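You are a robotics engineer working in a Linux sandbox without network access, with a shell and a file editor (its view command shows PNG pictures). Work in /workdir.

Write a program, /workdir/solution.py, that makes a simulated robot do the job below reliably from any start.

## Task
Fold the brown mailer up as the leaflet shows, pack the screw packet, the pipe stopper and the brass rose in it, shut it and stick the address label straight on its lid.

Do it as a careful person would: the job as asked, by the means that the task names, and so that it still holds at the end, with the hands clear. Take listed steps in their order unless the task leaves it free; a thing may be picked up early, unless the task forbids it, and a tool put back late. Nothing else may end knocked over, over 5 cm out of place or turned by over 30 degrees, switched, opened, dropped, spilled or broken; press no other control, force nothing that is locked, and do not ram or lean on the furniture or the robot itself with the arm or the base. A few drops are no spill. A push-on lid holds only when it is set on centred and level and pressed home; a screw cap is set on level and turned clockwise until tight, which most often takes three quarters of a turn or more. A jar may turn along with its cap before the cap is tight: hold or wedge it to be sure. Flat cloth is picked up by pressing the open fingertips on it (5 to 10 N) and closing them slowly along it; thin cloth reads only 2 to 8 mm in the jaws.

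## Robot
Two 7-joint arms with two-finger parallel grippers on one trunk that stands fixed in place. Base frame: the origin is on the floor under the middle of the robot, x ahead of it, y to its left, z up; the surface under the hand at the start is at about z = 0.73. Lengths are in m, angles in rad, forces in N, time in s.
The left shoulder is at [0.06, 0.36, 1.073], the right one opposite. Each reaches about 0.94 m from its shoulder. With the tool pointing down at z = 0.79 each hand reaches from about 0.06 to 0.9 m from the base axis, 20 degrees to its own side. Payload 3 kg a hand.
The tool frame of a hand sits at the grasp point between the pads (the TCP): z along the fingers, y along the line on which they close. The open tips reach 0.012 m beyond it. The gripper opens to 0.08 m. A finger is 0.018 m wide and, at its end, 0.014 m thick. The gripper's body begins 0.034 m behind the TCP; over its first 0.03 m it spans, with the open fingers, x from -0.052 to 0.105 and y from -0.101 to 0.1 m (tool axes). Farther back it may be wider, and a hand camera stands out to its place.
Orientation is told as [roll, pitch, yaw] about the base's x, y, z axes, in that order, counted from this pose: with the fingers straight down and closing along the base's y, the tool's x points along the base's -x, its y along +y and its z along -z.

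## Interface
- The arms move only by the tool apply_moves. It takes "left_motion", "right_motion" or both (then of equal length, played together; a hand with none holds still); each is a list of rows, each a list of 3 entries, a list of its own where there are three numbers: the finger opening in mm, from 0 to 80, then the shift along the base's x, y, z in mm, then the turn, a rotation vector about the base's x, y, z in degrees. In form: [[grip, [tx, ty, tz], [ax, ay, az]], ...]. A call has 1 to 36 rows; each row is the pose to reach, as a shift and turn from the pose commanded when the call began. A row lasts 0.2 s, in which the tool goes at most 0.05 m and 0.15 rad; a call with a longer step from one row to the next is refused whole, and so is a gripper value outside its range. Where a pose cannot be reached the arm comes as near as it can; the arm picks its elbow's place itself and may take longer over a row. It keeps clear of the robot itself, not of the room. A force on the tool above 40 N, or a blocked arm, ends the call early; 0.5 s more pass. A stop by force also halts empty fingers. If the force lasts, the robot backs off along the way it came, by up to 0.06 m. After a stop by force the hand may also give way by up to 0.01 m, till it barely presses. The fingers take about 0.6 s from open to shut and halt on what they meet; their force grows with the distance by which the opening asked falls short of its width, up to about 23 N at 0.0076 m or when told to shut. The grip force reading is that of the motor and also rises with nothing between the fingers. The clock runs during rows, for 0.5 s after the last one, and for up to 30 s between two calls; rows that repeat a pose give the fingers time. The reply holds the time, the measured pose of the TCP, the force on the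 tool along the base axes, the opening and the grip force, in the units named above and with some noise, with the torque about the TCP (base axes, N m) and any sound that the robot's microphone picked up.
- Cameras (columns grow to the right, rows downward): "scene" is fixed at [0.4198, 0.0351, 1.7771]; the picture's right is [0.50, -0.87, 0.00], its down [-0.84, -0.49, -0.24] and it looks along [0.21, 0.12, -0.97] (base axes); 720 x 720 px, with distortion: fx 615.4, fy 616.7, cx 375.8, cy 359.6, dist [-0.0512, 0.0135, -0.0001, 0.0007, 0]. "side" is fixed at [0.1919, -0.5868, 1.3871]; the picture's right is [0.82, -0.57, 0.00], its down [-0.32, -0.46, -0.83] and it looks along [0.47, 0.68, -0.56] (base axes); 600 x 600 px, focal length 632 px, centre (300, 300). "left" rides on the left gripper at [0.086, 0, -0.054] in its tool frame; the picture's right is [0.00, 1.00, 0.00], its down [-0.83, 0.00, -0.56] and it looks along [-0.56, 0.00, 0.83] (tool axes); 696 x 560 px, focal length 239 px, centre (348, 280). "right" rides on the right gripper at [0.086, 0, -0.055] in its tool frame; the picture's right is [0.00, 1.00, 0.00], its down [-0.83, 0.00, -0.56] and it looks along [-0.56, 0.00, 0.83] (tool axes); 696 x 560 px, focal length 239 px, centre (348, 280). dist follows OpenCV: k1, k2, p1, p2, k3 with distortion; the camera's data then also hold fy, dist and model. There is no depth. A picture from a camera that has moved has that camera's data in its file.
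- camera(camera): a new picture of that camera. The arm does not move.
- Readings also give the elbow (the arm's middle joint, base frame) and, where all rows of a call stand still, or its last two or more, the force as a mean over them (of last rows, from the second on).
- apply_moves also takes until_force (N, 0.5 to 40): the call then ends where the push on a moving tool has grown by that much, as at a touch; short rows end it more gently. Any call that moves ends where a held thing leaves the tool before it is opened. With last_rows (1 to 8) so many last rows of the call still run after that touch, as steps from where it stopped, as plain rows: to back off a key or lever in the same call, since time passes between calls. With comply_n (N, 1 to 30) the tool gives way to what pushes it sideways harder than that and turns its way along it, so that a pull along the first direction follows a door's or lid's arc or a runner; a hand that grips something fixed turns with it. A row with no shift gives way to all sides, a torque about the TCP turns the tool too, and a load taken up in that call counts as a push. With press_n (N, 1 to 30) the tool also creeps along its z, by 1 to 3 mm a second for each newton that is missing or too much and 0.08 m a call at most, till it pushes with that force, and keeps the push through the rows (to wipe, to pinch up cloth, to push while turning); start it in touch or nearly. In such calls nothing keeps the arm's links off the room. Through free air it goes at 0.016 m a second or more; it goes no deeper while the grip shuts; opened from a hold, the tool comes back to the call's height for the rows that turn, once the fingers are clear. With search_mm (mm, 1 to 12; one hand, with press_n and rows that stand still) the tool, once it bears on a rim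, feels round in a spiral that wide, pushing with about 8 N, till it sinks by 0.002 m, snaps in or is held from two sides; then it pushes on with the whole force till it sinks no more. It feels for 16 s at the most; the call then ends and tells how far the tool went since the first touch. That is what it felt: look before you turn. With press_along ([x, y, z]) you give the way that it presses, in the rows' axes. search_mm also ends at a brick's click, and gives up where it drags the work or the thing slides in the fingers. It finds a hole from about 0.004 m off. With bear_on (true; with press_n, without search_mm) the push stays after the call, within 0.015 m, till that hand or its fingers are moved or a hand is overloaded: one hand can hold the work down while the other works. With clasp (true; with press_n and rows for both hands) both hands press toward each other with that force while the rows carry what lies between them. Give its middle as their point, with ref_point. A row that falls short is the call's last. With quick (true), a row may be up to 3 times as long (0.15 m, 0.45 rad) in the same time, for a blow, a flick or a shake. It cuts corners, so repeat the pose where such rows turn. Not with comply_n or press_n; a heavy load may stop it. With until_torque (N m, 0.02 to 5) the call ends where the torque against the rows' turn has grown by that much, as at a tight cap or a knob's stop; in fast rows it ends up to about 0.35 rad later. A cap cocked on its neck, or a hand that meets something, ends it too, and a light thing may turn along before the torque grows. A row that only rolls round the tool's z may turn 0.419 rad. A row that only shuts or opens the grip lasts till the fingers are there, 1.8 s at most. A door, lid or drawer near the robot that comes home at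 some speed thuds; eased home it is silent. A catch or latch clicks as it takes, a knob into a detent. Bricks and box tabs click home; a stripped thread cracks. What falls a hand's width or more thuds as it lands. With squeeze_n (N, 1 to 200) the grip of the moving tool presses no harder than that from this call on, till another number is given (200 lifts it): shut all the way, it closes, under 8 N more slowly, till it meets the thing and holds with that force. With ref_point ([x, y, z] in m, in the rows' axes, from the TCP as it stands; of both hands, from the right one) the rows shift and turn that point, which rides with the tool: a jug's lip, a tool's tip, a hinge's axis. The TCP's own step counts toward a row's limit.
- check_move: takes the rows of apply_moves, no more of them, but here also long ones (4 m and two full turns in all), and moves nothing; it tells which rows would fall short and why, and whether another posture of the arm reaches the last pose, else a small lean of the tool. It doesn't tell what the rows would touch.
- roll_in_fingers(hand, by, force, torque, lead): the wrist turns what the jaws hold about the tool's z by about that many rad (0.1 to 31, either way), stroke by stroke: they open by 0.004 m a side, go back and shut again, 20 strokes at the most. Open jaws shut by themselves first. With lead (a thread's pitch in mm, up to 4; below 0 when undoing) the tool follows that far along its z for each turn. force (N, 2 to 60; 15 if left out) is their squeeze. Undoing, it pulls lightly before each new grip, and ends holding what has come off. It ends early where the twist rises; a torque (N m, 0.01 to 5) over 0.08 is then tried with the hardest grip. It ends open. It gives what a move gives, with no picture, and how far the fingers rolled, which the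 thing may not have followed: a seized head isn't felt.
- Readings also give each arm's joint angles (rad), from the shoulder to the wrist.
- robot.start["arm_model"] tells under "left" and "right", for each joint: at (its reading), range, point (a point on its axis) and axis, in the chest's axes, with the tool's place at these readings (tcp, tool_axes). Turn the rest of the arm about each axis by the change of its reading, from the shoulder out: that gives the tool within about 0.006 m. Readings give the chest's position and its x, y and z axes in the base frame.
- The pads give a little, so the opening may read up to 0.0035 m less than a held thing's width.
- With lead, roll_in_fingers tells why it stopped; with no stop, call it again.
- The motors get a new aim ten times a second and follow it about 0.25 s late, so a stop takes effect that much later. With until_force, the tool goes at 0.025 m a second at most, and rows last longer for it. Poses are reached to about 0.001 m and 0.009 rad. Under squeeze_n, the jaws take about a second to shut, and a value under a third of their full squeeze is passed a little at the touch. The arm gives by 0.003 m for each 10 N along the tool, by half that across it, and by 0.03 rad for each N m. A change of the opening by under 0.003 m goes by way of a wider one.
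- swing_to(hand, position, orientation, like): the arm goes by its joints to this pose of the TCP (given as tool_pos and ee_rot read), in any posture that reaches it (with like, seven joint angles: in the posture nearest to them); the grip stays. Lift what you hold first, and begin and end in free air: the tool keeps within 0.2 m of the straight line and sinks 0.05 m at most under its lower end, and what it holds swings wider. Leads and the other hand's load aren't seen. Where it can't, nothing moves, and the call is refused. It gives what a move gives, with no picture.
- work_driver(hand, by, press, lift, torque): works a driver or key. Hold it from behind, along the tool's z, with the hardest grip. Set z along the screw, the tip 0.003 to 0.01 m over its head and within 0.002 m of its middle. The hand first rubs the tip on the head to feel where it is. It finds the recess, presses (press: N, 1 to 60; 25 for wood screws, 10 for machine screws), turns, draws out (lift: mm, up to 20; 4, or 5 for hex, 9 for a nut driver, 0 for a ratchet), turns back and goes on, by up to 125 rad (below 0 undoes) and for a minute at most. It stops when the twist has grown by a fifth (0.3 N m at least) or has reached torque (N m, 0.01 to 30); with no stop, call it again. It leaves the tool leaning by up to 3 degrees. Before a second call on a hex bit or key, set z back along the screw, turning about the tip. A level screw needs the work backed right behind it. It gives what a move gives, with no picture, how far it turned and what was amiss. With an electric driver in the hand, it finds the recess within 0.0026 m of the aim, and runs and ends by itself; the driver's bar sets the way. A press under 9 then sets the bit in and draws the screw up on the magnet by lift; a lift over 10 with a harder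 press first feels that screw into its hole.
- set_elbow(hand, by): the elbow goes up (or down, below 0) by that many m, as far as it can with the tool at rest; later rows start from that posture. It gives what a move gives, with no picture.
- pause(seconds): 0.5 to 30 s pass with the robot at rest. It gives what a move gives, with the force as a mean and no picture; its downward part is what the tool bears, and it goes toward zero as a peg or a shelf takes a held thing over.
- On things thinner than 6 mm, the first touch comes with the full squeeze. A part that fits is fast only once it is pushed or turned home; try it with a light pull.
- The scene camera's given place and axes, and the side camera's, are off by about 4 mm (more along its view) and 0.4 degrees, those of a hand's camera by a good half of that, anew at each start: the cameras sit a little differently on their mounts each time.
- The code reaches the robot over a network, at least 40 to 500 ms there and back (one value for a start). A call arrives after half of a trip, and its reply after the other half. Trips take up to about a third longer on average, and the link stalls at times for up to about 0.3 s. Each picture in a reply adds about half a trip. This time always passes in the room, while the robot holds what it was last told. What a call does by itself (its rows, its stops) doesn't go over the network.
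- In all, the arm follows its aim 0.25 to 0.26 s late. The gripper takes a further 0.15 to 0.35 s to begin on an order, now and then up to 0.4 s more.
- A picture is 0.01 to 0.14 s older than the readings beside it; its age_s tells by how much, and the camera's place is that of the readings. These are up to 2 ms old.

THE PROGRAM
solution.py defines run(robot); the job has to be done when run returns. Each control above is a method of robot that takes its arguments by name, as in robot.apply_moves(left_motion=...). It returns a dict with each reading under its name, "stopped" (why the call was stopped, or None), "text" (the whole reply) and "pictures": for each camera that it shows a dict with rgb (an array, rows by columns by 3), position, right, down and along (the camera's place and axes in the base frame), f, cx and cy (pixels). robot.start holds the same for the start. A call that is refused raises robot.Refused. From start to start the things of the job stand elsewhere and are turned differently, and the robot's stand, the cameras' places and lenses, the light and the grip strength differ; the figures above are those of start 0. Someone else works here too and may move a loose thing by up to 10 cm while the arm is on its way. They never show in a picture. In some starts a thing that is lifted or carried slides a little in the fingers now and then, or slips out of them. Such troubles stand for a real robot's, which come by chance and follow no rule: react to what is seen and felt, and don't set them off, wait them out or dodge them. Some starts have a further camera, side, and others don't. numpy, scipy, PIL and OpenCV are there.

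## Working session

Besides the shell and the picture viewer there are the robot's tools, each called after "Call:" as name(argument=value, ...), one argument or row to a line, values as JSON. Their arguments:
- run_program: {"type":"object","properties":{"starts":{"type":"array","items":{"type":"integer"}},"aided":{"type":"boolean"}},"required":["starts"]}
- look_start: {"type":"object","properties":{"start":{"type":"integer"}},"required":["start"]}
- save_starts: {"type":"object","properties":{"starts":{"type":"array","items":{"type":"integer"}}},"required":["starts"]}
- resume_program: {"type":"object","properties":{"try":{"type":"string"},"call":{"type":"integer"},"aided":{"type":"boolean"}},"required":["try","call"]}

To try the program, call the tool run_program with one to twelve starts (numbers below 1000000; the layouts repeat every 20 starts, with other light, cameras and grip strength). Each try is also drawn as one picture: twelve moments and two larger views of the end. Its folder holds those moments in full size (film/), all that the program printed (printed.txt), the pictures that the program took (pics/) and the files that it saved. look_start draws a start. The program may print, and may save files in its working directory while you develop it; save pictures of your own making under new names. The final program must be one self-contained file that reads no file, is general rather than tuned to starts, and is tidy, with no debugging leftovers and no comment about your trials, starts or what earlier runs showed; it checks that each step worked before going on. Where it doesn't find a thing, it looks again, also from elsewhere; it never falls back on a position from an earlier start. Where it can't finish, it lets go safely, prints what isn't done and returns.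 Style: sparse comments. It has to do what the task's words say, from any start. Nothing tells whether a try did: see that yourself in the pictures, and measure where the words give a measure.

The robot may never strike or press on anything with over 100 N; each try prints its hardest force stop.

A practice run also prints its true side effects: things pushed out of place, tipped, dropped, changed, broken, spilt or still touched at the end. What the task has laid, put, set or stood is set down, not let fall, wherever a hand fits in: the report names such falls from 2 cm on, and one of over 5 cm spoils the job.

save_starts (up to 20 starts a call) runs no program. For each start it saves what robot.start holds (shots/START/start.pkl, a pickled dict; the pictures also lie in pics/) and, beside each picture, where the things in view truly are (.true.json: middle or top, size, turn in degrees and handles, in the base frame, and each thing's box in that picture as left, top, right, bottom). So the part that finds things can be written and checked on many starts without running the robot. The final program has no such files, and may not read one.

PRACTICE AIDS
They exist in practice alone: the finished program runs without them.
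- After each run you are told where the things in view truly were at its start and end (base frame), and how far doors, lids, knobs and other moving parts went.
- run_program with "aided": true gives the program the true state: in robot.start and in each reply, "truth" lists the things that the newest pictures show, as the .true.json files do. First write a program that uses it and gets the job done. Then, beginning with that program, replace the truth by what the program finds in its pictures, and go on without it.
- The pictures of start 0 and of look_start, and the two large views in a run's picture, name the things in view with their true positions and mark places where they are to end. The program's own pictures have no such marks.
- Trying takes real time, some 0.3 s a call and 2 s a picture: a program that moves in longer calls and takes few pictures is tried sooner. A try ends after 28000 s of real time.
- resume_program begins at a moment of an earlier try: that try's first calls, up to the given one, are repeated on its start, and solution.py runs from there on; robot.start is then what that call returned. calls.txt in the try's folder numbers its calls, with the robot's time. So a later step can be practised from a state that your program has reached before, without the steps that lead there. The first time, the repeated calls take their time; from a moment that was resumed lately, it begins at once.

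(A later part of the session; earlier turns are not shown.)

```bash
cd /workdir && cat dev/arms.py
```

```text
"""Folds the mailer, packs it, shuts it and labels it.

Places are in mm in the mailer's frame: u toward the lid, v to the left, z up from the board.
"""
import math
import re

import cv2
import numpy as np
from scipy.optimize import least_squares
from scipy.spatial.transform import Rotation as Rot

X, Y, Z = np.eye(3)
DOWN = np.diag([-1.0, 1.0, -1.0])
BOARD_TOP = 742.0
TIP = 12.0
REACH = 772.0
ELBOW_OUT = [-1.2, 1.05, 1.4, 2.4, -1.3, 1.15, -0.4]
HANDS = ("left", "right")
SIDE = {"left": 1, "right": -1}
OTHER = {"left": "right", "right": "left"}


class Trouble(Exception):
    """An attempt went wrong."""


def V(*a):
    return np.array(a, float)


def cs(deg):
    return math.cos(math.radians(deg)), math.sin(math.radians(deg))


def rot(axis, deg):
    return cv2.Rodrigues(axis * math.radians(deg))[0]


# ---------------------------------------------------------------- arms

def ori(yaw=0, du=0, dv=0):
    """A hand's attitude: its yaw, and the wrist's lean toward +u and +v."""
    return V(yaw, du, dv)


def out(h, lean=0, du=0):
    """Jaws closing along u, camera on the outside."""
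    return ori(-90 * SIDE[h], du, lean * SIDE[h])


def tilted(yaw, lean):
    """Turned by yaw, with the wrist leaning toward the camera's side."""
    a = Rot.from_matrix(rot(Z, yaw) @ rot(Y, -lean)).as_euler("XYZ", degrees=True)
    return ori(a[2] - 360 * round((a[2] - yaw) / 360), a[1], -a[0])


def mat(o):
    return Rot.from_euler("XYZ", [-o[2], o[1], o[0]], degrees=True).as_matrix() @ DOWN


class Arms:
    """Moves the fingertips in the mailer's frame."""

    def __init__(self, robot):
        self.robot, self.last = robot, robot.start
        self.O, self.F = Z * BOARD_TOP, np.eye(3)
        self.aim, self.grip, self.clicks = {}, {}, 0
        for h in HANDS:
            self.aim[h] = self.measured(h)
            self.grip[h] = min(80.0, self.width(h))

    def frame(self, x, y, yaw):
        self.O, self.F = V(x, y, BOARD_TOP), rot(Z, yaw)

    def measured(self, h):
        R = Rot.from_euler("xyz", self.last[h + "_ee_rot"]).as_matrix() @ DOWN
        return 1000 * np.array(self.last[h + "_tool_pos"]), R

    def local(self, h, p, R):
        a = Rot.from_matrix(self.F.T @ R @ DOWN).as_euler("XYZ", degrees=True)
        yaw = a[2] - 360 * round((a[2] + 70 * SIDE[h]) / 360)
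        return self.F.T @ (p + R[:, 2] * TIP - self.O), ori(yaw, a[1], -a[0])

    def at(self, h):
        return self.local(h, *self.measured(h))[0]

    def cmd(self, h):
        return self.local(h, *self.aim[h])[0]

    def axis(self, h):
        return self.F.T @ self.aim[h][1][:, 2]

    def stretch(self, h, p):
        """The level distance of a place from the hand's shoulder."""
        return np.linalg.norm((self.O + self.F @ p - V(60, 360 * SIDE[h], 0))[:2])

    def force(self, h):
        return self.F.T @ np.array(self.last[h + "_contact_force"])

    def width(self, h):
        return 1000 * self.last[h + "_gripper_width"]

    def call(self, control, **args):
        try:
            reply = getattr(self.robot, control)(**args)
        except self.robot.Refused as refusal:
            raise Trouble(str(refusal))
        self.clicks += "click" in reply["text"]
        return reply

    def dwell(self, seconds):
        """A crease that is held bent springs back less."""
        self.call("pause", seconds=seconds)

    def sync(self, h):
        """Takes the aim from the readings, allowing for the arm's give."""
        p, R = self.measured(h)
        f, z = np.array(self.last[h + "_contact_force"]), R[:, 2]
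        if Rot.from_matrix(R @ self.aim[h][1].T).magnitude() < 0.04:
            R = self.aim[h][1]
        self.aim[h] = p - 0.15 * (f + z * (f @ z)), R

    def elbow_out(self, h):
        """Swings the elbow to the side, which keeps the wrist away from its singular pose."""
        p, R = self.aim[h]
        self.last = self.call("swing_to", hand=h, position=(p / 1000).tolist(), like=ELBOW_OUT,
                              orientation=Rot.from_matrix(R @ DOWN).as_euler("xyz").tolist())

    def rows(self, ways, step, turn):
        """Cuts waypoints (place[, attitude[, opening]]; None keeps a value) into rows."""
        now = {h: (*self.local(h, *self.aim[h]), self.grip[h]) for h in ways}
        rows = {h: [] for h in ways}
        for k in range(max(map(len, ways.values()))):
            to, n = {}, 1
            for h, way in ways.items():
                w = way[k] if k < len(way) else ()
                w = (w if isinstance(w, tuple) else (w,)) + (None,) * 3
                to[h] = [a if b is None else b for a, b in zip(now[h], w)]
                far, angle = (np.linalg.norm(to[h][i] - now[h][i]) for i in (0, 1))
                n = max(n, math.ceil(max(far / step, angle / turn) - 1e-6))
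            for h in ways:
                for t in np.arange(1, n + 1) / n:
                    p, o = (a + (b - a) * t for a, b in zip(now[h][:2], to[h]))
                    R = self.F @ mat(o)
                    rows[h].append((self.O + self.F @ p - R[:, 2] * TIP, R, to[h][2]))
            now = to
        return rows

    def go(self, ways, step=40, turn=7.5, hold=0, carry=False, **how):
        """Plays waypoints for one hand or both, and raises Trouble where they are cut short."""
        rows = self.rows({h: w if isinstance(w, list) else [w] for h, w in ways.items()}, step, turn)
        rows = {h: r + [r[-1]] * hold for h, r in rows.items()}
        if "press_along" in how:
            how["press_along"] = (self.F @ how["press_along"]).tolist()
        for _ in range(20):
            motion, idle = {}, {h: self.cmd(h) for h in HANDS if h not in rows}
            for h, r in rows.items():
                p0, R0 = self.aim[h]
                motion[h + "_motion"] = [
                    [float(g), (p - p0).tolist(), Rot.from_matrix(R @ R0.T).as_rotvec(degrees=True).tolist()]
                    for p, R, g in r[:36]]
            self.last = self.call("apply_moves", **motion, **how)
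            stop = self.last["stopped"] or ""
            row = re.search(r"in row (\d+)", stop)
            done = min(max(int(row[1]), 1) if row else 36, len(r))
            for h, r in rows.items():
                self.aim[h], self.grip[h] = r[done - 1][:2], r[done - 1][2]
            for h in HANDS if stop else rows if "press_n" in how else ():
                self.sync(h)
            if "held thing" in stop and not carry:
                # Card that snaps between the jaws reads as a lost hold, and the other hand stops pushing.
                if idle:
                    self.go(idle, step=2.5)
                done -= 1
            elif stop or any(np.linalg.norm(self.measured(h)[0] - self.aim[h][0]) > 22 for h in rows):
                raise Trouble(stop or "a pose was out of reach")
            if done == len(r):
                return
            rows = {h: r[done:] for h, r in rows.items()}
        raise Trouble("a move kept being cut short")


def ease(p, o=None, g=None, heights=(22, 12, 6, 3, 1, 0)):
    return [(p + Z * z, o, g) for z in heights]


def bear_down(A, h, push):
    A.go({h: A.cmd(h) + (A.force(h) - push) * V(0.25, 0.25, 0.36)}, step=2, hold=1)


def hold_down(A, h, spot, o, g=76, push=27):
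    """Pins flat card to the board with the open fingertips."""
    A.go({h: ease(V(*spot, 2), o, g, (31, 18, 11, 8, 6.5, 5, 3.5, 2, 1, 0))}, hold=1)
    bear_down(A, h, Z * push)


def lift_off(A, h):
    return [A.at(h) + Z * 3, A.at(h) + Z * 25]


def park(A):
    """Takes both hands to where their cameras see the mailer from its sides."""
    A.go({h: [V(*A.cmd(h)[:2], max(130, A.cmd(h)[2])), (V(20, 200 * SIDE[h], 150), out(h), 80)] for h in HANDS}, hold=1)
    for h in HANDS:
        if A.last[h + "_elbow"][2] > 1.31:
            A.elbow_out(h)


def back_out(A):
    """Lets go and draws both hands clear of the mailer, wherever they are."""
    for h in HANDS:
        A.sync(h)
        p = A.at(h) - A.axis(h) * 2
        q = p - A.axis(h) * 45
        top = 230 if q[0] > -30 and abs(q[1]) < 190 else 140
        for way in ([(p, None, min(80, A.width(h) + 14))] * 3 + [q], V(q[0], q[1], top), (V(20, 200 * SIDE[h], top), out(h))):
            try:
                A.go({h: way}, step=20, squeeze_n=200)
            except Trouble:
                A.sync(h)
```

```bash
cd /workdir && cat -n dev/steps.py | sed -n 1,330p
```

```text
     1	
     2	
     3	# ---------------------------------------------------------------- folding
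     4	
     5	class Flap:
     6	    """A panel that a closed, upright finger turns from outside its free edge."""
     7	
     8	    def __init__(self, hinge, outward, length, half):
     9	        self.H, self.n, self.L, self.half = V(*hinge, 0), V(*outward, 0), length, half
    10	        self.edge = self.H + self.n * (length + half)
    11	
    12	    def tip(self, angle, lap=12):
    13	        c, s = cs(angle)
    14	        if angle <= 90:
    15	            return self.H + self.n * (self.L * c + 1.5 * s + self.half) + Z * (1.5 + self.L * s - lap)
    16	        r = self.L - 12
    17	        return self.H + self.n * (r * c + 1.5 * s + self.half) + Z * (1.5 + r * s - 1.5 * c)
    18	
    19	
    20	def seat(A, h):
    21	    """Brings the fingertips to about 1 mm over the board, without touching it."""
    22	    for _ in range(6):
    23	        z = A.at(h)[2]
    24	        if z < 1.55:
    25	            return
    26	        A.go({h: A.cmd(h) - Z * min(0.7, (z - 1.15) * 0.6)}, step=0.35, hold=1)
    27	
    28	
    29	def pry(A, h, f):
    30	    """Lifts a flat panel by friction on its edge, so that it springs back with a gap under it."""
    31	    A.go({h: ease(f.edge + f.n * 2.5 + Z * 1.8, g=0)}, hold=1)
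    32	    seat(A, h)
    33	    A.go({h: [A.cmd(h)] * 5}, press_n=3, press_along=-f.n)
    34	    seat(A, h)
    35	    p = A.cmd(h)
    36	    arc = [p + f.L * (f.n * (c - 1) + Z * s) for c, s in map(cs, (6, 16, 28, 40))]
    37	    A.go({h: [p] * 7 + arc}, press_n=10, press_along=-f.n)
    38	
    39	
    40	def stand_up(A, h, f, angle, lap=10):
    41	    """Turns a panel from this angle to about 60 degrees."""
    42	    p = f.edge + f.n * 4
    43	    if angle < 8:
    44	        pry(A, h, f)
    45	    A.go({h: [p + Z * 35] + ease(p + Z * 2.4, g=0, heights=(18, 8, 4, 1.5, 0))}, step=20, hold=1)
    46	    first = math.degrees(math.asin((lap + 2) / f.L))
    47	    A.go({h: [p + Z * 2.4 - f.n * 4] * 5 + [f.tip(a, lap) for a in np.arange(first, 58, 3)]}, press_n=5, press_along=-f.n)
    48	
    49	
    50	def raise_flap(A, M, name, f, o, spot, to):
    51	    h, k = "right", "left"
    52	    A.go({h: (f.edge + f.n * 3 + Z * 90, o, 0), k: (V(*spot, 90), out(k, 17), 76)})
    53	    hold_down(A, k, spot, out(k, 17))
    54	    M.look(h)
    55	    if np.linalg.norm(A.at(k)[:2] - spot) > 8:
    56	        raise Trouble("the mailer has moved")
    57	    stand_up(A, h, f, M.angle[name])
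    58	    A.go({h: [f.tip(a) for a in range(65, to + 1, 5)]}, step=6, hold=1)
    59	    A.go({h: [f.tip(a) for a in range(to - 10, 40, -15)] + [f.tip(30) + f.n * 6 + Z * 60]}, step=15)
    60	    A.go({k: lift_off(A, k)})
    61	
    62	
    63	def crease_front(A, M):
    64	    raise_flap(A, M, "front wall", Flap((-51.4, -28), (-1, 0), 59, 14), out("right"), (58, 50), 80)
    65	
    66	
    67	def slide(A, du):
    68	    """Shifts the mailer along u, by pushing its front wall from inside or outside."""
    69	    h = "right"
    70	    p, run_up = (V(-46.5, 0, 7), 12) if du < 0 else (V(-62, 0, 22), -22)
    71	    A.go({h: [(V(-45, -120, 130), ori(0), 76), p + V(run_up, 0, 70)] + ease(p + X * run_up)})
    72	    A.go({h: p + X * du}, step=8, hold=1)
    73	    A.go({h: [p + X * (du + run_up), p + V(du + run_up, 0, 90), V(p[0] + du + run_up, -170, 120)]})
    74	
    75	
    76	def too_far(A):
    77	    return next(du for du in range(200) if A.stretch("right", V(274 - du, -46, 0)) < REACH)
    78	
    79	
    80	def draw_near(A, M):
    81	    slide(A, -min(too_far(A) + 2, 92))
    82	
    83	
    84	def too_near(A, M):
    85	    """How far the mailer should go back: onto the board, and when its sides are in, away from the robot."""
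    86	    return max(-115 - M.on_board(V(0, 0, 0))[0], 450 - A.O[0] if len(M.locked) == 2 else 0)
    87	
    88	
    89	def push_back(A, M):
    90	    slide(A, too_near(A, M))
    91	
    92	
    93	def crease_tuck(A, M):
    94	    """Stands the tuck flap up as a handle for the back wall."""
    95	    A.go({"right": (V(260, -120, 130), ori(0))})
    96	    raise_flap(A, M, "tuck flap", Flap((210, -44), (1, 0), 52.5, 9), ori(0), (86, 62), 115)
    97	
    98	
    99	def on_wall(end, angle, r, lean):
   100	    """A finger on the outside of the front (-1) or back (1) wall, r from its crease."""
   101	    c, s = cs(angle)
   102	    u, z = 51.4 + r * c + 1.5 * s + 9 * cs(lean)[0], 1.5 + r * s - 1.5 * c - 9 * cs(lean)[1]
   103	    return V(end * u, -26, z), ori(0, end * lean), 0
   104	
   105	
   106	def lift_back(A, h):
   107	    """Pulls lid and back wall up by the tuck flap, taut, so that only the back crease bends."""
   108	    def pose(a):
   109	        c, s = cs(a)
   110	        p = V(51.4 + (158.6 + min(1, a / 20)) * c, -26, 1.5 + 159.6 * s) + V(-cs(a / 8)[1], 0, cs(a / 8)[0]) * 14
   111	        return p, out(h, 8, -a / 8)
   112	
   113	    A.go({h: [(V(213, -26, 90), out(h, 8), 78)] + ease(V(213, -26, 15.5)) + [(*pose(0), 40), (None, None, 0)]}, hold=4)
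   114	    A.go({h: [pose(a) for a in (*range(4, 101, 4), 100, 100, *range(92, 55, -9))] + [(None, None, 80)]}, hold=3)
   115	    A.go({h: A.cmd(h) + Z * 40})
   116	
   117	
   118	def raise_walls(A, M):
   119	    """Bends front and back wall so far over that they spring back to upright."""
   120	    h, k = "right", "left"
   121	    if M.angle["back wall"] < 25 and M.angle["tuck flap"] < 50:
   122	        crease_tuck(A, M)
   123	        park(A)
   124	        M.look(*HANDS, turned=["tuck flap"])
   125	    A.go({k: (V(3, 172, 90), out(k, 15), 70)})
   126	    hold_down(A, k, (3, 172), out(k, 15), 70, 25)
   127	    if M.angle["back wall"] < 25:
   128	        lift_back(A, h)
   129	    else:
   130	        A.go({h: V(205, -200, 185)})
   131	    if M.angle["back wall"] < WALL_UP:
   132	        f = Flap((51.4, -26), (1, 0), 158.6, 9)
   133	        A.go({h: [(V(205, -26, 185), ori(0), 0), V(205, -26, 95)]})
   134	        A.go({h: [f.tip(a, 16) for a in range(42, 91, 4)]
   135	              + [on_wall(1, 90 + 35 * t, 142 - 22 * t, 30 * t) for t in np.linspace(0, 1, 8)]}, step=15, hold=1)
   136	        A.go({h: on_wall(1, 130, 44, 30)}, step=8, hold=1)
   137	        A.go({h: [on_wall(1, a, 44, 30) for a in (140, 147, 152)]}, step=2, hold=2)
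   138	        A.dwell(WALL_DWELL)
   139	        back = (135, 48, 30), (125, 120, 30), (100, 140, 10), (70, 150, 0)
   140	        A.go({h: [on_wall(1, *w) for w in back] + [V(130, -26, 200)]}, step=15)
   141	    if M.angle["front wall"] < WALL_UP:
   142	        f = Flap((-51.4, -26), (-1, 0), 59, 9)
   143	        A.go({h: [V(*A.cmd(h)[:2], 205), (V(-35, -26, 205), ori(0), 0), V(-120, -26, 110), V(-120, -26, 25)]})
   144	        A.go({h: [f.tip(a) for a in range(30, 91, 5)] + [on_wall(-1, a, 46, (a - 90) / 5) for a in range(100, 141, 10)]},
   145	             step=10, hold=1)
   146	        A.go({h: [on_wall(-1, a, 46, 10) for a in (147, 153)]}, step=2, hold=2)
   147	        A.dwell(WALL_DWELL)
   148	        A.go({h: [f.tip(a) for a in (140, 120, 100, 80)] + [(V(-90, -26, 130), ori(0))]}, step=15)
   149	    A.go({k: lift_off(A, k), h: [A.cmd(h), V(max(-40, A.cmd(h)[0]), -190, A.cmd(h)[2])]})
   150	
   151	
   152	# For the front (-1) and back (1) ear: its angle, and the hand's yaw, two leans and height at that angle.
   153	EAR_WAY = {-1: ((0, 45, 75, 110), (-45, -45, -30, 0), (-7, -6, -5, -7), (6, 14, 8, 0), (10, 12, 26, 26)),
   154	           1: ((0, 40, 80, 120), (-90, -70, -35, 0), (0, -6, -9, -13), (26, 26, 18, 3), (13, 14, 25, 28))}
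   155	
   156	
   157	def on_ear(s, end, angle, gap=0):
   158	    """A finger low on the ear's outside; at the back it is one of the open jaws, to stay under the wing."""
   159	    c, n = cs(angle)
   160	    along, inward = V(-end * n, s * c, 0), V(-end * c, -s * n, 0)
   161	    yaw, du, dv, z = (np.interp(angle, EAR_WAY[end][0], k) for k in EAR_WAY[end][1:])
   162	    o = ori(yaw * s, du, dv * s)
   163	    x, y = mat(o).T[:2]
   164	    g, half, r = 0, 14, 37
   165	    if end > 0:
   166	        g, half, r = 80 if angle < 8 else 66 if angle < 22 else 52, 7, np.interp(angle, (0, 60), (46, 37))
   167	    corner = 9 * x * math.tanh(5 * x @ inward) + half * y * math.tanh(5 * y @ inward)
   168	    off = 1.5 + gap + 9 * abs(x @ inward) + half * abs(y @ inward)
   169	    p = V(end * 53, 85 * s, z) + (r - corner @ along) * along - off * inward
   170	    return p - y * s * (g / 2 + 7) * (end > 0), o, g
   171	
   172	
   173	def sag(wall, z):
   174	    """How far a wall at this angle leans out at height z."""
   175	    return z * math.tan(math.radians(np.clip(90 - wall, 0, 32)))
   176	
   177	
   178	def fold_ear(A, h, end, wall):
   179	    s = SIDE[h]
   180	    p, o, g = on_ear(s, end, 0, 8)
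   181	    q = p + X * end * sag(wall, 38)
   182	    if end > 0:
   183	        A.go({h: [(V(10, 180 * s, 110), o, g), p + V(-16, 45 * s, 60), p + V(-16, 19 * s, 2), q + Y * 17 * s, q]})
   184	    else:
   185	        A.go({h: [(p + V(25, 35 * s, 65), o * V(1, 0, 1), g), q + V(-3, 30 * s, 15), (q, o)]})
   186	    A.go({h: [on_ear(s, end, a) for a in range(0, 101, 5)]}, step=10, hold=1)
   187	    A.go({h: [on_ear(s, end, a) for a in range(105, 161, 5)]}, step=10, hold=1)
   188	    A.dwell(2.5)
   189	    A.go({h: [on_ear(s, end, a) for a in range(145, 89, -15)] + [V(-5, 95 * s, 85), (V(0, 125 * s, 90), ori(-30 * s))]}, step=20)
   190	
   191	
   192	def square_walls(A, M, h):
   193	    """Pushes back and front wall upright again."""
   194	    s, u = SIDE[h], max(75, 51.4 + sag(M.angle["back wall"], 130))
   195	    A.go({h: [(V(10, 170 * s, 150), out(h, 22), 78), V(u, 160 * s, 125), V(u, 112 * s, 115), V(6, 112 * s, 115)]},
   196	         step=15, hold=1)
   197	    A.go({h: [V(30, 112 * s, 115), V(30, 160 * s, 130), (V(-30, 140 * s, 100), out(h, 10), 0), V(-100, 70 * s, 80),
   198	              V(-100, 60 * s, 42), V(-64, 60 * s, 42)]}, step=15, hold=1)
   199	    A.go({h: [V(-90, 60 * s, 45), V(-90, 70 * s, 80), V(0, 170 * s, 110)]})
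   200	
   201	
   202	def fold_ears(A, M, h):
   203	    k, spot = OTHER[h], (0, -162 * SIDE[h])
   204	    A.go({k: (V(*spot, 130), out(k, 12), 70), h: (V(10, 180 * SIDE[h], 130), out(h), 0)})
   205	    hold_down(A, k, spot, out(k, 12), 70)
   206	    for end, name in ((1, "back"), (-1, "front")):
   207	        if M.angle[f"{h} {name} ear"] < EAR_IN:
   208	            fold_ear(A, h, end, M.angle[name + " wall"])
   209	    if h == "right":
   210	        square_walls(A, M, h)
   211	    A.go({k: lift_off(A, k)})
   212	
   213	
   214	def crease_inner(A, M, h):
   215	    s = SIDE[h]
   216	    items = [p for p, _ in M.items().values()]
   217	    u = max((-22, 22, 0, -30, 30, -38, 38), key=lambda u: min([48] + [np.linalg.norm(p - V(u, 228 * s, 0)) for p in items]))
   218	    f = Flap((u, 150.6 * s), (0, s), 58.9 if u else 61.9, 14)
   219	    A.go({h: (f.edge + f.n * 4 + Z * 70, ori(0), 0)})
   220	    stand_up(A, h, f, 0, lap=3)
   221	    over = lambda a, t: f.tip(a) + X * (-10 - u) * min(1, t)
   222	    A.go({h: [over(a, (a - 60) / 45) for a in range(65, 131, 5)]}, step=6, hold=1)
   223	    A.dwell(4)
   224	    A.go({h: [over(a, 1) for a in (110, 90, 70)] + [V(-10, 200 * s, 80), (V(-10, 170 * s, 100), None, 76)]}, step=15, hold=1)
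   225	
   226	
   227	def lift_outer(A, h):
   228	    s = SIDE[h]
   229	    at = lambda a: V(-8, s * (88.2 + 65.5 * cs(a)[0]), 30 + 65 * cs(a)[1])
   230	    A.go({h: [(V(-10, 158 * s, 85), ori(0), 76), at(0) + Y * s * 5, (at(0), None, 30), (None, None, 0)]}, step=15, hold=3)
   231	    A.go({h: [at(a) for a in range(5, 86, 5)]}, hold=10)
   232	    A.go({h: [at(a) for a in (75, 65, 55, 45)] + [(None, None, 62)]}, hold=2)
   233	    A.go({h: [A.cmd(h) + Z * 45, (V(-10, 190 * s, 125), None, 76)]}, hold=1)
   234	
   235	
   236	def roll_in(A, h):
   237	    """The inner finger pushes the outer wall up, till the inner wall drops over the ears between the jaws."""
   238	    s = SIDE[h]
   239	
   240	    def jaws(v, z, g, lean=0):
   241	        c, n = cs(lean)
   242	        return V(-10, s * (v - g / 2 * c), z + g / 2 * n), ori(0, -3, s * lean), g
   243	
   244	    A.go({h: [jaws(235, 95, 62, 30), jaws(235, 42, 62, 30)]})
   245	    A.go({h: jaws(140, 42, 62, 30)}, step=8, hold=1)
   246	    A.go({h: jaws(91, 42, 62, 30)}, step=5, hold=1)
   247	    A.go({h: [jaws(91, *w) for w in ((38, 62, 21), (32, 56, 15), (28, 50, 10), (25, 43, 5))]}, step=4, hold=1)
   248	    A.go({h: [jaws(91, 24, g) for g in (37, 31, 25, 19)]}, step=4, hold=2)
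   249	
   250	
   251	def lock_side(A, M, h):
   252	    """Rolls a side over the ears and presses its tab into the slot."""
   253	    s, k = SIDE[h], OTHER[h]
   254	    outer, top, inner = (h + name for name in (" outer wall", " wall top", " inner wall"))
   255	    ready = V(-10, 200 * s, 130), ori(0), 62
   256	    if k in M.locked:
   257	        A.go({h: ready, k: (V(-51.4, -70 * s, 95), out(k, 15, -3), 30)})
   258	        A.go({k: [V(-51.4, -62 * s, 70), V(-51.4, -52 * s, 26), (None, None, 0)]}, step=15, hold=3)
   259	        for _ in range(2):
   260	            bear_down(A, k, Z * 14)
   261	    else:
   262	        A.go({h: ready, k: (V(-5, -168 * s, 130), out(k, 12), 70)})
   263	        hold_down(A, k, (-5, -168 * s), out(k, 12), 70, 25)
   264	    if M.angle[top] + M.angle[inner] < 55:
   265	        crease_inner(A, M, h)
   266	        M.look(h, turned=[inner])
   267	        if M.angle[top] + M.angle[inner] < 55:
   268	            raise Trouble(f"the {inner} stayed down")
   269	    if M.angle[outer] < 25:
   270	        lift_outer(A, h)
   271	        M.look(h, turned=[outer, inner])
   272	        if M.angle[outer] < 25:
   273	            raise Trouble(f"the {outer} stayed down")
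   274	    clicks = A.clicks
   275	    if M.angle[outer] < 75:
   276	        roll_in(A, h)
   277	    else:
   278	        A.go({h: [(V(-12, 85 * s, 90), ori(0, -3), 45), V(-12, 85 * s, 24)]}, step=15)
   279	    A.go({h: (V(-12, 85 * s, 24), None, 0)}, hold=12)
   280	    A.go({h: (V(-5, 85.5 * s, 22), ori(0), 7.5)}, hold=3)
   281	    if k not in M.locked:
   282	        A.go({k: lift_off(A, k) + [V(0, -180 * s, 110)]})
   283	        square_walls(A, M, k)
   284	        A.go({k: (V(0, -168 * s, 90), out(k, 12), 50)})
   285	        hold_down(A, k, (0, -168 * s), out(k, 12), 50, 20)
   286	    for _ in range(4):
   287	        if A.force(h)[2] < 23:
   288	            A.go({h: A.cmd(h) - Z * min(5.5, (28 - A.force(h)[2]) * 0.3)}, step=1.5, hold=2)
   289	    A.go({h: [A.at(h) + Z] + [(None, None, 36)] * 4 + [V(-15, 85 * s, 80), V(-15, 110 * s, 105), V(0, 170 * s, 110)]}, step=25)
   290	    A.go({k: [(A.at(k), None, 30)] * 3 + [V(-51, -70 * s, 95), V(0, -170 * s, 110)] if k in M.locked else lift_off(A, k)})
   291	    M.heard[h] += 1 + 2 * (A.clicks > clicks)
   292	
   293	
   294	# ---------------------------------------------------------------- packing
   295	
   296	# Width between the jaws, and place in the box.
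   297	ITEMS = {"brass rose": (46, (-14, -25)), "pipe stopper": (42, (-14, 26)), "screw packet": (52, (15, 0))}
   298	
   299	
   300	def room(M, p, yaw, others):
   301	    """How far the hand over p keeps from the box, the leaflet and the other items."""
   302	    R = rot(Z, yaw)
   303	    body = [(x, y) for x in (-25, 25) for y in range(-101, 102, 25)] + [(52, 0), (-75, 0), (-113, 0)]
   304	    body = p + np.c_[body, np.zeros(len(body))] @ R.T
   305	    outside = lambda q, lo, hi: np.linalg.norm(np.maximum(0, np.maximum(lo - q, q - hi))[:, :2], axis=1).min()
   306	    gaps = [outside(body, V(-62, -130, 0), V(58, 130, 0)), outside(M.on_board(body), V(240, -230, 0), V(900, 230, 0))]
   307	    return min(gaps + [np.linalg.norm(p + R @ Y * y - q) - 42 for q in others for y in (-46, 46)])
   308	
   309	
   310	def survey_items(A, M):
   311	    for place in (V(40, 260, 170), V(150, 330, 200), V(-40, 200, 220)):
   312	        A.go({"left": (place, tilted(-20, -30), 80)}, hold=1)
   313	        M.look("left")
   314	        yield M.items()
   315	
   316	
   317	def choose_grip(A, M, name, seen):
   318	    """The hand's yaw and lean, and the width it meets. The packet is gripped short only where nothing else fits."""
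   319	    (p, turn), width = seen[name], ITEMS[name][0]
   320	    others = [q for other, (q, _) in seen.items() if other != name]
   321	    if turn is None:
   322	        grips = [(yaw, lean, width) for yaw in range(-190, -9, 10) for lean in (5, 18)]
   323	    else:
   324	        grips = [((turn + 100) % 180 - 190, 18, width), ((turn + 10) % 180 - 190, 18, 34)]
   325	
   326	    def merit(grip):
   327	        yaw, lean, w = grip
   328	        strain = max(0, A.stretch("left", p - rot(Z, yaw) @ X * 215 * cs(lean)[1]) - REACH)
   329	        return min(room(M, p, yaw, others), 22) - strain - abs(yaw + 50) / 40 - lean / 4 - 12 * (w < width)
   330	
```

```bash
cd /workdir && cat -n dev/steps.py | sed -n 331,800p
```

```text
   331	    return max(grips, key=merit)
   332	
   333	
   334	def pick(A, M, name, seen):
   335	    h = "left"
   336	    for _ in range(4):
   337	        p = seen[name][0]
   338	        yaw, lean, width = choose_grip(A, M, name, seen)
   339	        o = tilted(yaw, lean)
   340	        # The packet is held off its middle, since it has to go close to the lid.
   341	        q = p - rot(Z, yaw) @ X * 12 * (width > 50) + Z * (2.5 + 9 * cs(lean)[1])
   342	        way = [V(*A.cmd(h)[:2], max(60, A.cmd(h)[2])), (V(q[0], max(q[1], 250), 90), o, 78)]
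   343	        A.go({h: way + [q + Z * 60, q + Z * 30]}, hold=1)
   344	        M.shoot(h)
   345	        seen = {**seen, name: M.items().get(name)}
   346	        if seen[name] is None:
   347	            break
   348	        shift = seen[name][0] - p
   349	        if np.linalg.norm(shift) < 8:
   350	            A.go({h: ease(q + shift)}, hold=1)
   351	            if A.force(h)[2] > 6:
   352	                break
   353	            A.go({h: (None, None, 0)})
   354	            if abs(A.width(h) - width + 2) > 6:
   355	                break
   356	            return lean, width
   357	    A.go({h: [(None, None, 78)] * 2 + [A.at(h) + Z * 60]})
   358	    raise Trouble(f"the {name} was not gripped")
   359	
   360	
   361	def set_down(A, h, p, o):
   362	    A.go({h: [(p + Z * 25, o)] + ease(p + Z)}, hold=1, carry=True)
   363	    A.go({h: [(None, None, 78)] * 3 + [p + Z * 60]})
   364	
   365	
   366	def pack(A, M, name):
   367	    h = "left"
   368	    seen = next((s for s in survey_items(A, M) if name in s), None)
   369	    if seen is None:
   370	        raise Trouble(f"the {name} is not to be seen")
   371	    lean, width = pick(A, M, name, seen)
   372	    p, o, spot = A.cmd(h), ori(0, -lean), ITEMS[name][1]
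   373	    if width < ITEMS[name][0]:
   374	        A.go({h: [p + Z * 20, V(p[0], 290, 25)]}, step=25, carry=True)
   375	        set_down(A, h, V(110, 290, p[2]), tilted(-135, lean))
   376	        return
   377	    q = V(*spot, 63.5 - 46 * cs(lean)[0] + 17 * cs(lean)[1])
   378	    A.go({h: [p + Z * 28, V(p[0], 250, 32), (V(-20, 250, 35), o)]}, step=35, carry=True)
   379	    try:
   380	        A.go({h: [V(-25, 165, 45), V(-25, 140, 90), V(-25, spot[1], 90), q + V(-5, 0, 45), q + V(-1, 0, 10), q + Z * 3, q]},
   381	             step=30, hold=1, carry=True)
   382	    except Trouble:
   383	        if A.width(h) > width - 8:
   384	            A.go({h: [V(-25, A.at(h)[1], 95), V(-25, 250, 95), V(-25, 250, 40)]}, step=25, carry=True)
   385	            set_down(A, h, V(-25, 250, p[2]), o)
   386	        raise
   387	    if A.width(h) > width - 8:
   388	        M.packed.add(name)
   389	    A.go({h: [(None, None, min(80, A.width(h) + 9))] * 3 + [q + V(-5, 0, 45), V(-25, spot[1], 100), (V(-20, 220, 110), ori(-30))]})
   390	
   391	
   392	# ---------------------------------------------------------------- shutting
   393	
   394	HINGE = V(51.4, 0, 60.4)
   395	
   396	
   397	def along(angle):
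   398	    return V(-cs(angle)[1], 0, cs(angle)[0])
   399	
   400	
   401	def across(angle):
   402	    return V(cs(angle)[0], 0, cs(angle)[1])
   403	
   404	
   405	def on_wing(s, angle, gap=0):
   406	    """The front finger pushes the wing round, then pulls it toward the lid, with the rear finger behind the lid."""
   407	    c, n = cs(angle)
   408	    u, v = 51.4 - 35 * n + (1.5 + gap) * c, 80 + 35 * c + (1.5 + gap) * n
   409	    pad = u + np.interp(angle, (75, 100), (14, 0))
   410	    g = min(64, 53.5 + np.interp(angle, (125, 160), (22, 1)) - pad) if angle > 90 else 60
   411	    return V(pad + g / 2, s * v, 126), ori(-90 * s, 0, s * np.interp(angle, (0, 45, 90, 130), (38, 48, 60, 70))), g
   412	
   413	
   414	def fold_wing(A, M, h):
   415	    s, k = SIDE[h], OTHER[h]
   416	    A.go({h: (V(30, 180 * s, 165), out(h, 20)), k: (V(-40, -160 * s, 130), ori(30 * s))})
   417	    q = V(-55, -38 * s, 58.5)
   418	    A.go({k: [(q + V(-10, -60 * s, 52), ori(0), 34)] + ease(q, heights=(28, 14, 7, 4, 2.5, 1, 0))}, hold=1)
   419	    bear_down(A, k, Z * 18)
   420	    p, o, g = on_wing(s, 0, 14)
   421	    A.go({h: [(p + V(0, 35 * s, 55), o, g), p]})
   422	    # Backing off halfway lets the lid spring upright, so that the finger keeps its leverage.
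   423	    A.go({h: [on_wing(s, a) for a in np.linspace(0, 105, 11)]}, step=10, hold=1)
   424	    A.go({h: [on_wing(s, a) for a in (90, 75, 60, 45)] + [on_wing(s, 35, 6)]
   425	          + [on_wing(s, a) for a in np.linspace(45, 171, 13)]}, step=10, hold=1)
   426	    A.go({h: [on_wing(s, a) for a in (150, 130, 110, 90)]
   427	          + [on_wing(s, 90)[0] + V(0, 15 * s, 5), (V(40, 150 * s, 165), out(h, 20))]}, step=20)
   428	    A.go({k: lift_off(A, k) + [V(-50, -130 * s, 110)]})
   429	
   430	
   431	def brace(A, k):
   432	    """Holds the box by the outer edge of a side wall, out of the lid's way."""
   433	    o, q = out(k, 40), V(0, 92 * SIDE[k], 60)
   434	    z = mat(o)[:, 2]
   435	    A.go({k: [(q - z * 70, o, 64)] + [q - z * d for d in (20, 8, 3, 1)] + [q - Z, q - Z * 2]}, hold=1)
   436	    bear_down(A, k, V(0, 3 * SIDE[k], 17))
   437	
   438	
   439	def shut(A, M):
   440	    """The tuck flap is bent no farther than it must be: its spring against the front wall holds the lid."""
   441	    h, k = "right", "left"
   442	    hinge = HINGE - Y * 8
   443	    brace(A, k)
   444	    if M.angle["lid"] > 12:
   445	        push = [(hinge + along(a) * 140 - X * 12, ori(0), 0) for a in range(70, -41, -10)]
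   446	        A.go({h: [(V(-105, -190, 140), ori(0), 0), V(-105, -8, 125)]})
   447	        A.go({h: push + push[-2:-6:-1] + [V(20, -8, 235), V(20, -200, 235)]}, step=15)
   448	        A.go({k: [A.at(k) + V(0, 2, 3), V(0, 150, 120)]})
   449	        return
   450	    lid = M.angle["lid"]
   451	    tip = lambda t: hinge + 99.7 * along(lid) + 52.5 * along(t) + 1.5 * across(t)
   452	    palm = lambda t: (tip(t) + V(15, 0, -46), out(h), 80)
   453	    finger = lambda t: (tip(t) + X * 32, out(h), 44)
   454	    on_lid = lambda angle, r, lean: (hinge + r * along(angle) + 1.5 * across(angle) - across(lean) * 22, out(h, 0, -lean), 44)
   455	
   456	    def astride(angle, tuck, lean):
   457	        return on_lid(angle, 101.6 - 44 * cs(180 - tuck - angle + lean)[0] / cs(tuck)[1], lean)
   458	
   459	    A.go({h: [(V(30, -150, 230), out(h), 80), V(48, -8, 230), V(48, -8, 175)]})
   460	    A.go({h: [palm(t) for t in range(20, 87, 6)]}, step=6, hold=1)
   461	    p, o, g = finger(38)
   462	    A.go({h: [palm(t) for t in (70, 55, 40)] + [V(33, -8, 218), (p + Z * 17, o, g), p + Z * 5]}, step=15)
   463	    A.go({h: [finger(t) for t in range(38, 91, 6)] + [astride(a, t, 0) for a, t in ((2, 96), (6, 100), (12, 104), (20, 106))]},
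   464	         step=6, hold=1)
   465	    A.go({h: [astride(a, np.interp(a, (25, 50), (106, 111)), max(0, a - 30) * 0.7) for a in range(25, 61, 5)]}, step=6, hold=1)
   466	    A.go({h: [on_lid(a, 64, lean) for a, lean in ((63, 22), (66, 20), (70, 15), (75, 9), (80, 3), (85, -2), (90, -6), (93, -6))]},
   467	         step=5, hold=1)
   468	    A.go({h: [A.cmd(h) + Z * z for z in (-1.5, -3, -3, -3, -1, 1, 3, 6, 10, 20, 60)] + [V(0, -170, 150)]})
   469	    A.go({k: [A.at(k) + V(0, 2, 3), V(0, 150, 120)]})
   470	
   471	
   472	# ---------------------------------------------------------------- label
   473	
   474	LABEL_PLACE = V(0, -22, 62)
   475	
   476	
   477	def take_label(A, M):
   478	    """Pinches the middle of the long edge that stands out of the feeder."""
   479	    h = "right"
   480	    found = M.label(75)
   481	    for place in (V(20, -260, 170), V(-30, -300, 200)):
   482	        if found is None:
   483	            A.go({h: place}, hold=1)
   484	            M.shoot(h)
   485	            found = M.label(75)
   486	    for near in (False, True):
   487	        if found is None:
   488	            raise Trouble("the label is not to be seen")
   489	        R = rot(Z, found[1]) @ mat(out(h, 0, -35))
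   490	        p, o = found[0] - rot(Z, found[1]) @ V(13, 6, 0), A.local(h, A.O, A.F @ R)[1]
   491	        if not near:
   492	            A.go({h: [(p - R[:, 2] * 50 + Z * 30, o, 30), p - R[:, 2] * 30]}, hold=1)
   493	            M.shoot(h)
   494	            found = M.label(75)
   495	    A.go({h: [(p - R[:, 2] * 30, o), p - R[:, 2] * 8, p]}, hold=1)
   496	    A.go({h: (None, None, 0)}, hold=2, squeeze_n=5)
   497	    A.go({h: [p + Z * 10, p + Z * 45]}, step=20, carry=True)
   498	
   499	
   500	def stick_label(A, M):
   501	    h, k = "right", "left"
   502	    take_label(A, M)
   503	    grip = LABEL_PLACE + V(0, -6, 0)
   504	    q = grip + V(22 - 35 * cs(45)[1], 0, 35 * cs(45)[0])
   505	    A.go({h: [(q + Z * 30, out(h, 0, -45)), q + Z * 12]}, step=20, hold=1, carry=True)
   506	    M.shoot(h)
   507	    M.label(None)
   508	    A.go({h: [q + Z * 8, q, grip + V(-7, 0, 19), grip + V(-10, 0, 12.5)]}, step=3, hold=1)
   509	    o = tilted(-112, 44)
   510	    r = LABEL_PLACE + V(22, 27, 0) - mat(o)[:, 0] * 9
   511	    A.go({k: [(r + V(20, 60, 45), o, 0), r + V(3, 8, 12)] + [r + Z * z for z in (5, 2, 0, -2, -4)]}, hold=2)
   512	    A.go({h: [(None, None, 9)] * 3 + [grip + V(-25, 0, 13), grip + V(-45, 0, 23)]}, step=4, squeeze_n=200)
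   513	    A.go({h: [V(-60, -60, 120), (V(0, -180, 130), out(h))], k: [r + Z * 5, r + V(0, 5, 20), (V(10, 10, 80), out(k))]})
   514	    for du in (11, -11):
   515	        A.go({k: [LABEL_PLACE + V(du, dv, z) for dv in (31, 15, 0, -15, -31) for z in (5, 0, -4.5, -4.5, 5)]})
   516	
   517	
   518	# ---------------------------------------------------------------- the job
   519	
   520	WALL_DWELL = 5
   521	WALL_UP = 68
   522	EAR_IN = 68
   523	ATTEMPTS = 5
   524	
   525	
   526	def plan(A, M):
   527	    """Each step: what it is, how to do it, the creases that it turns, and whether it is done."""
   528	    least = lambda *names: min(M.angle[n] for n in names)
   529	    walls = ["front wall", "back wall"]
   530	    steps = [("crease the front wall", crease_front, walls[:1], lambda: least("front wall") > 25),
   531	             ("draw the mailer within reach", draw_near, [], lambda: too_far(A) < 6),
   532	             ("raise the front and back walls", raise_walls, walls + ["tuck flap"], lambda: least(*walls) >= WALL_UP)]
   533	    in_place = "push the mailer back", push_back, [], lambda: too_near(A, M) < 20
   534	    steps.append(in_place)
   535	    for h in HANDS:
   536	        ears = [h + " back ear", h + " front ear"]
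   537	        steps.append((f"fold in the {h} ears", lambda A, M, h=h: fold_ears(A, M, h), ears, lambda e=ears: least(*e) >= EAR_IN))
   538	    for h in HANDS:
   539	        side = [h + " outer wall", h + " inner wall"]
   540	        steps.append((f"roll in the {h} side", lambda A, M, h=h: lock_side(A, M, h), side, lambda h=h: M.side_holds(h)))
   541	    steps.append(in_place)
   542	    for name in ITEMS:
   543	        steps.append((f"pack the {name}", lambda A, M, n=name: pack(A, M, n), [] if name == "screw packet" else None, lambda n=name: n in M.packed))
   544	    for h in HANDS:
   545	        wing = [h + " lid wing"]
   546	        steps.append((f"fold the {wing[0]}", lambda A, M, h=h: fold_wing(A, M, h), wing, lambda w=wing: least(*w) > 80))
   547	    steps.append(("shut the lid", shut, ["lid", "tuck flap"], lambda: least("lid") > 84))
   548	    steps.append(("stick on the label", stick_label, ["lid"], lambda: M.label(61) is not None))
   549	    return steps
   550	
   551	
   552	def attempt(A, M, act, turned):
   553	    try:
   554	        act(A, M)
   555	        if turned is None:
   556	            return
   557	        park(A)
   558	    except Trouble as trouble:
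   559	        print("trying again:", trouble)
   560	        back_out(A)
   561	        park(A)
   562	    M.look(*HANDS, turned=turned or [])
   563	
   564	
   565	def run(robot):
   566	    A = Arms(robot)
   567	    M = Mailer(A)
   568	    steps = plan(A, M)
   569	    try:
   570	        M.find()
   571	        while steps:
   572	            what, act, turned, done = steps[0]
   573	            for _ in range(ATTEMPTS):
   574	                if not done():
   575	                    attempt(A, M, act, turned)
   576	            if not done():
   577	                raise Trouble("it did not work")
   578	            steps.pop(0)
   579	        print("done")
   580	    except Trouble as trouble:
   581	        back_out(A)
   582	        print(f"stopped ({trouble}); not done:", "; ".join(step[0] for step in steps))
```

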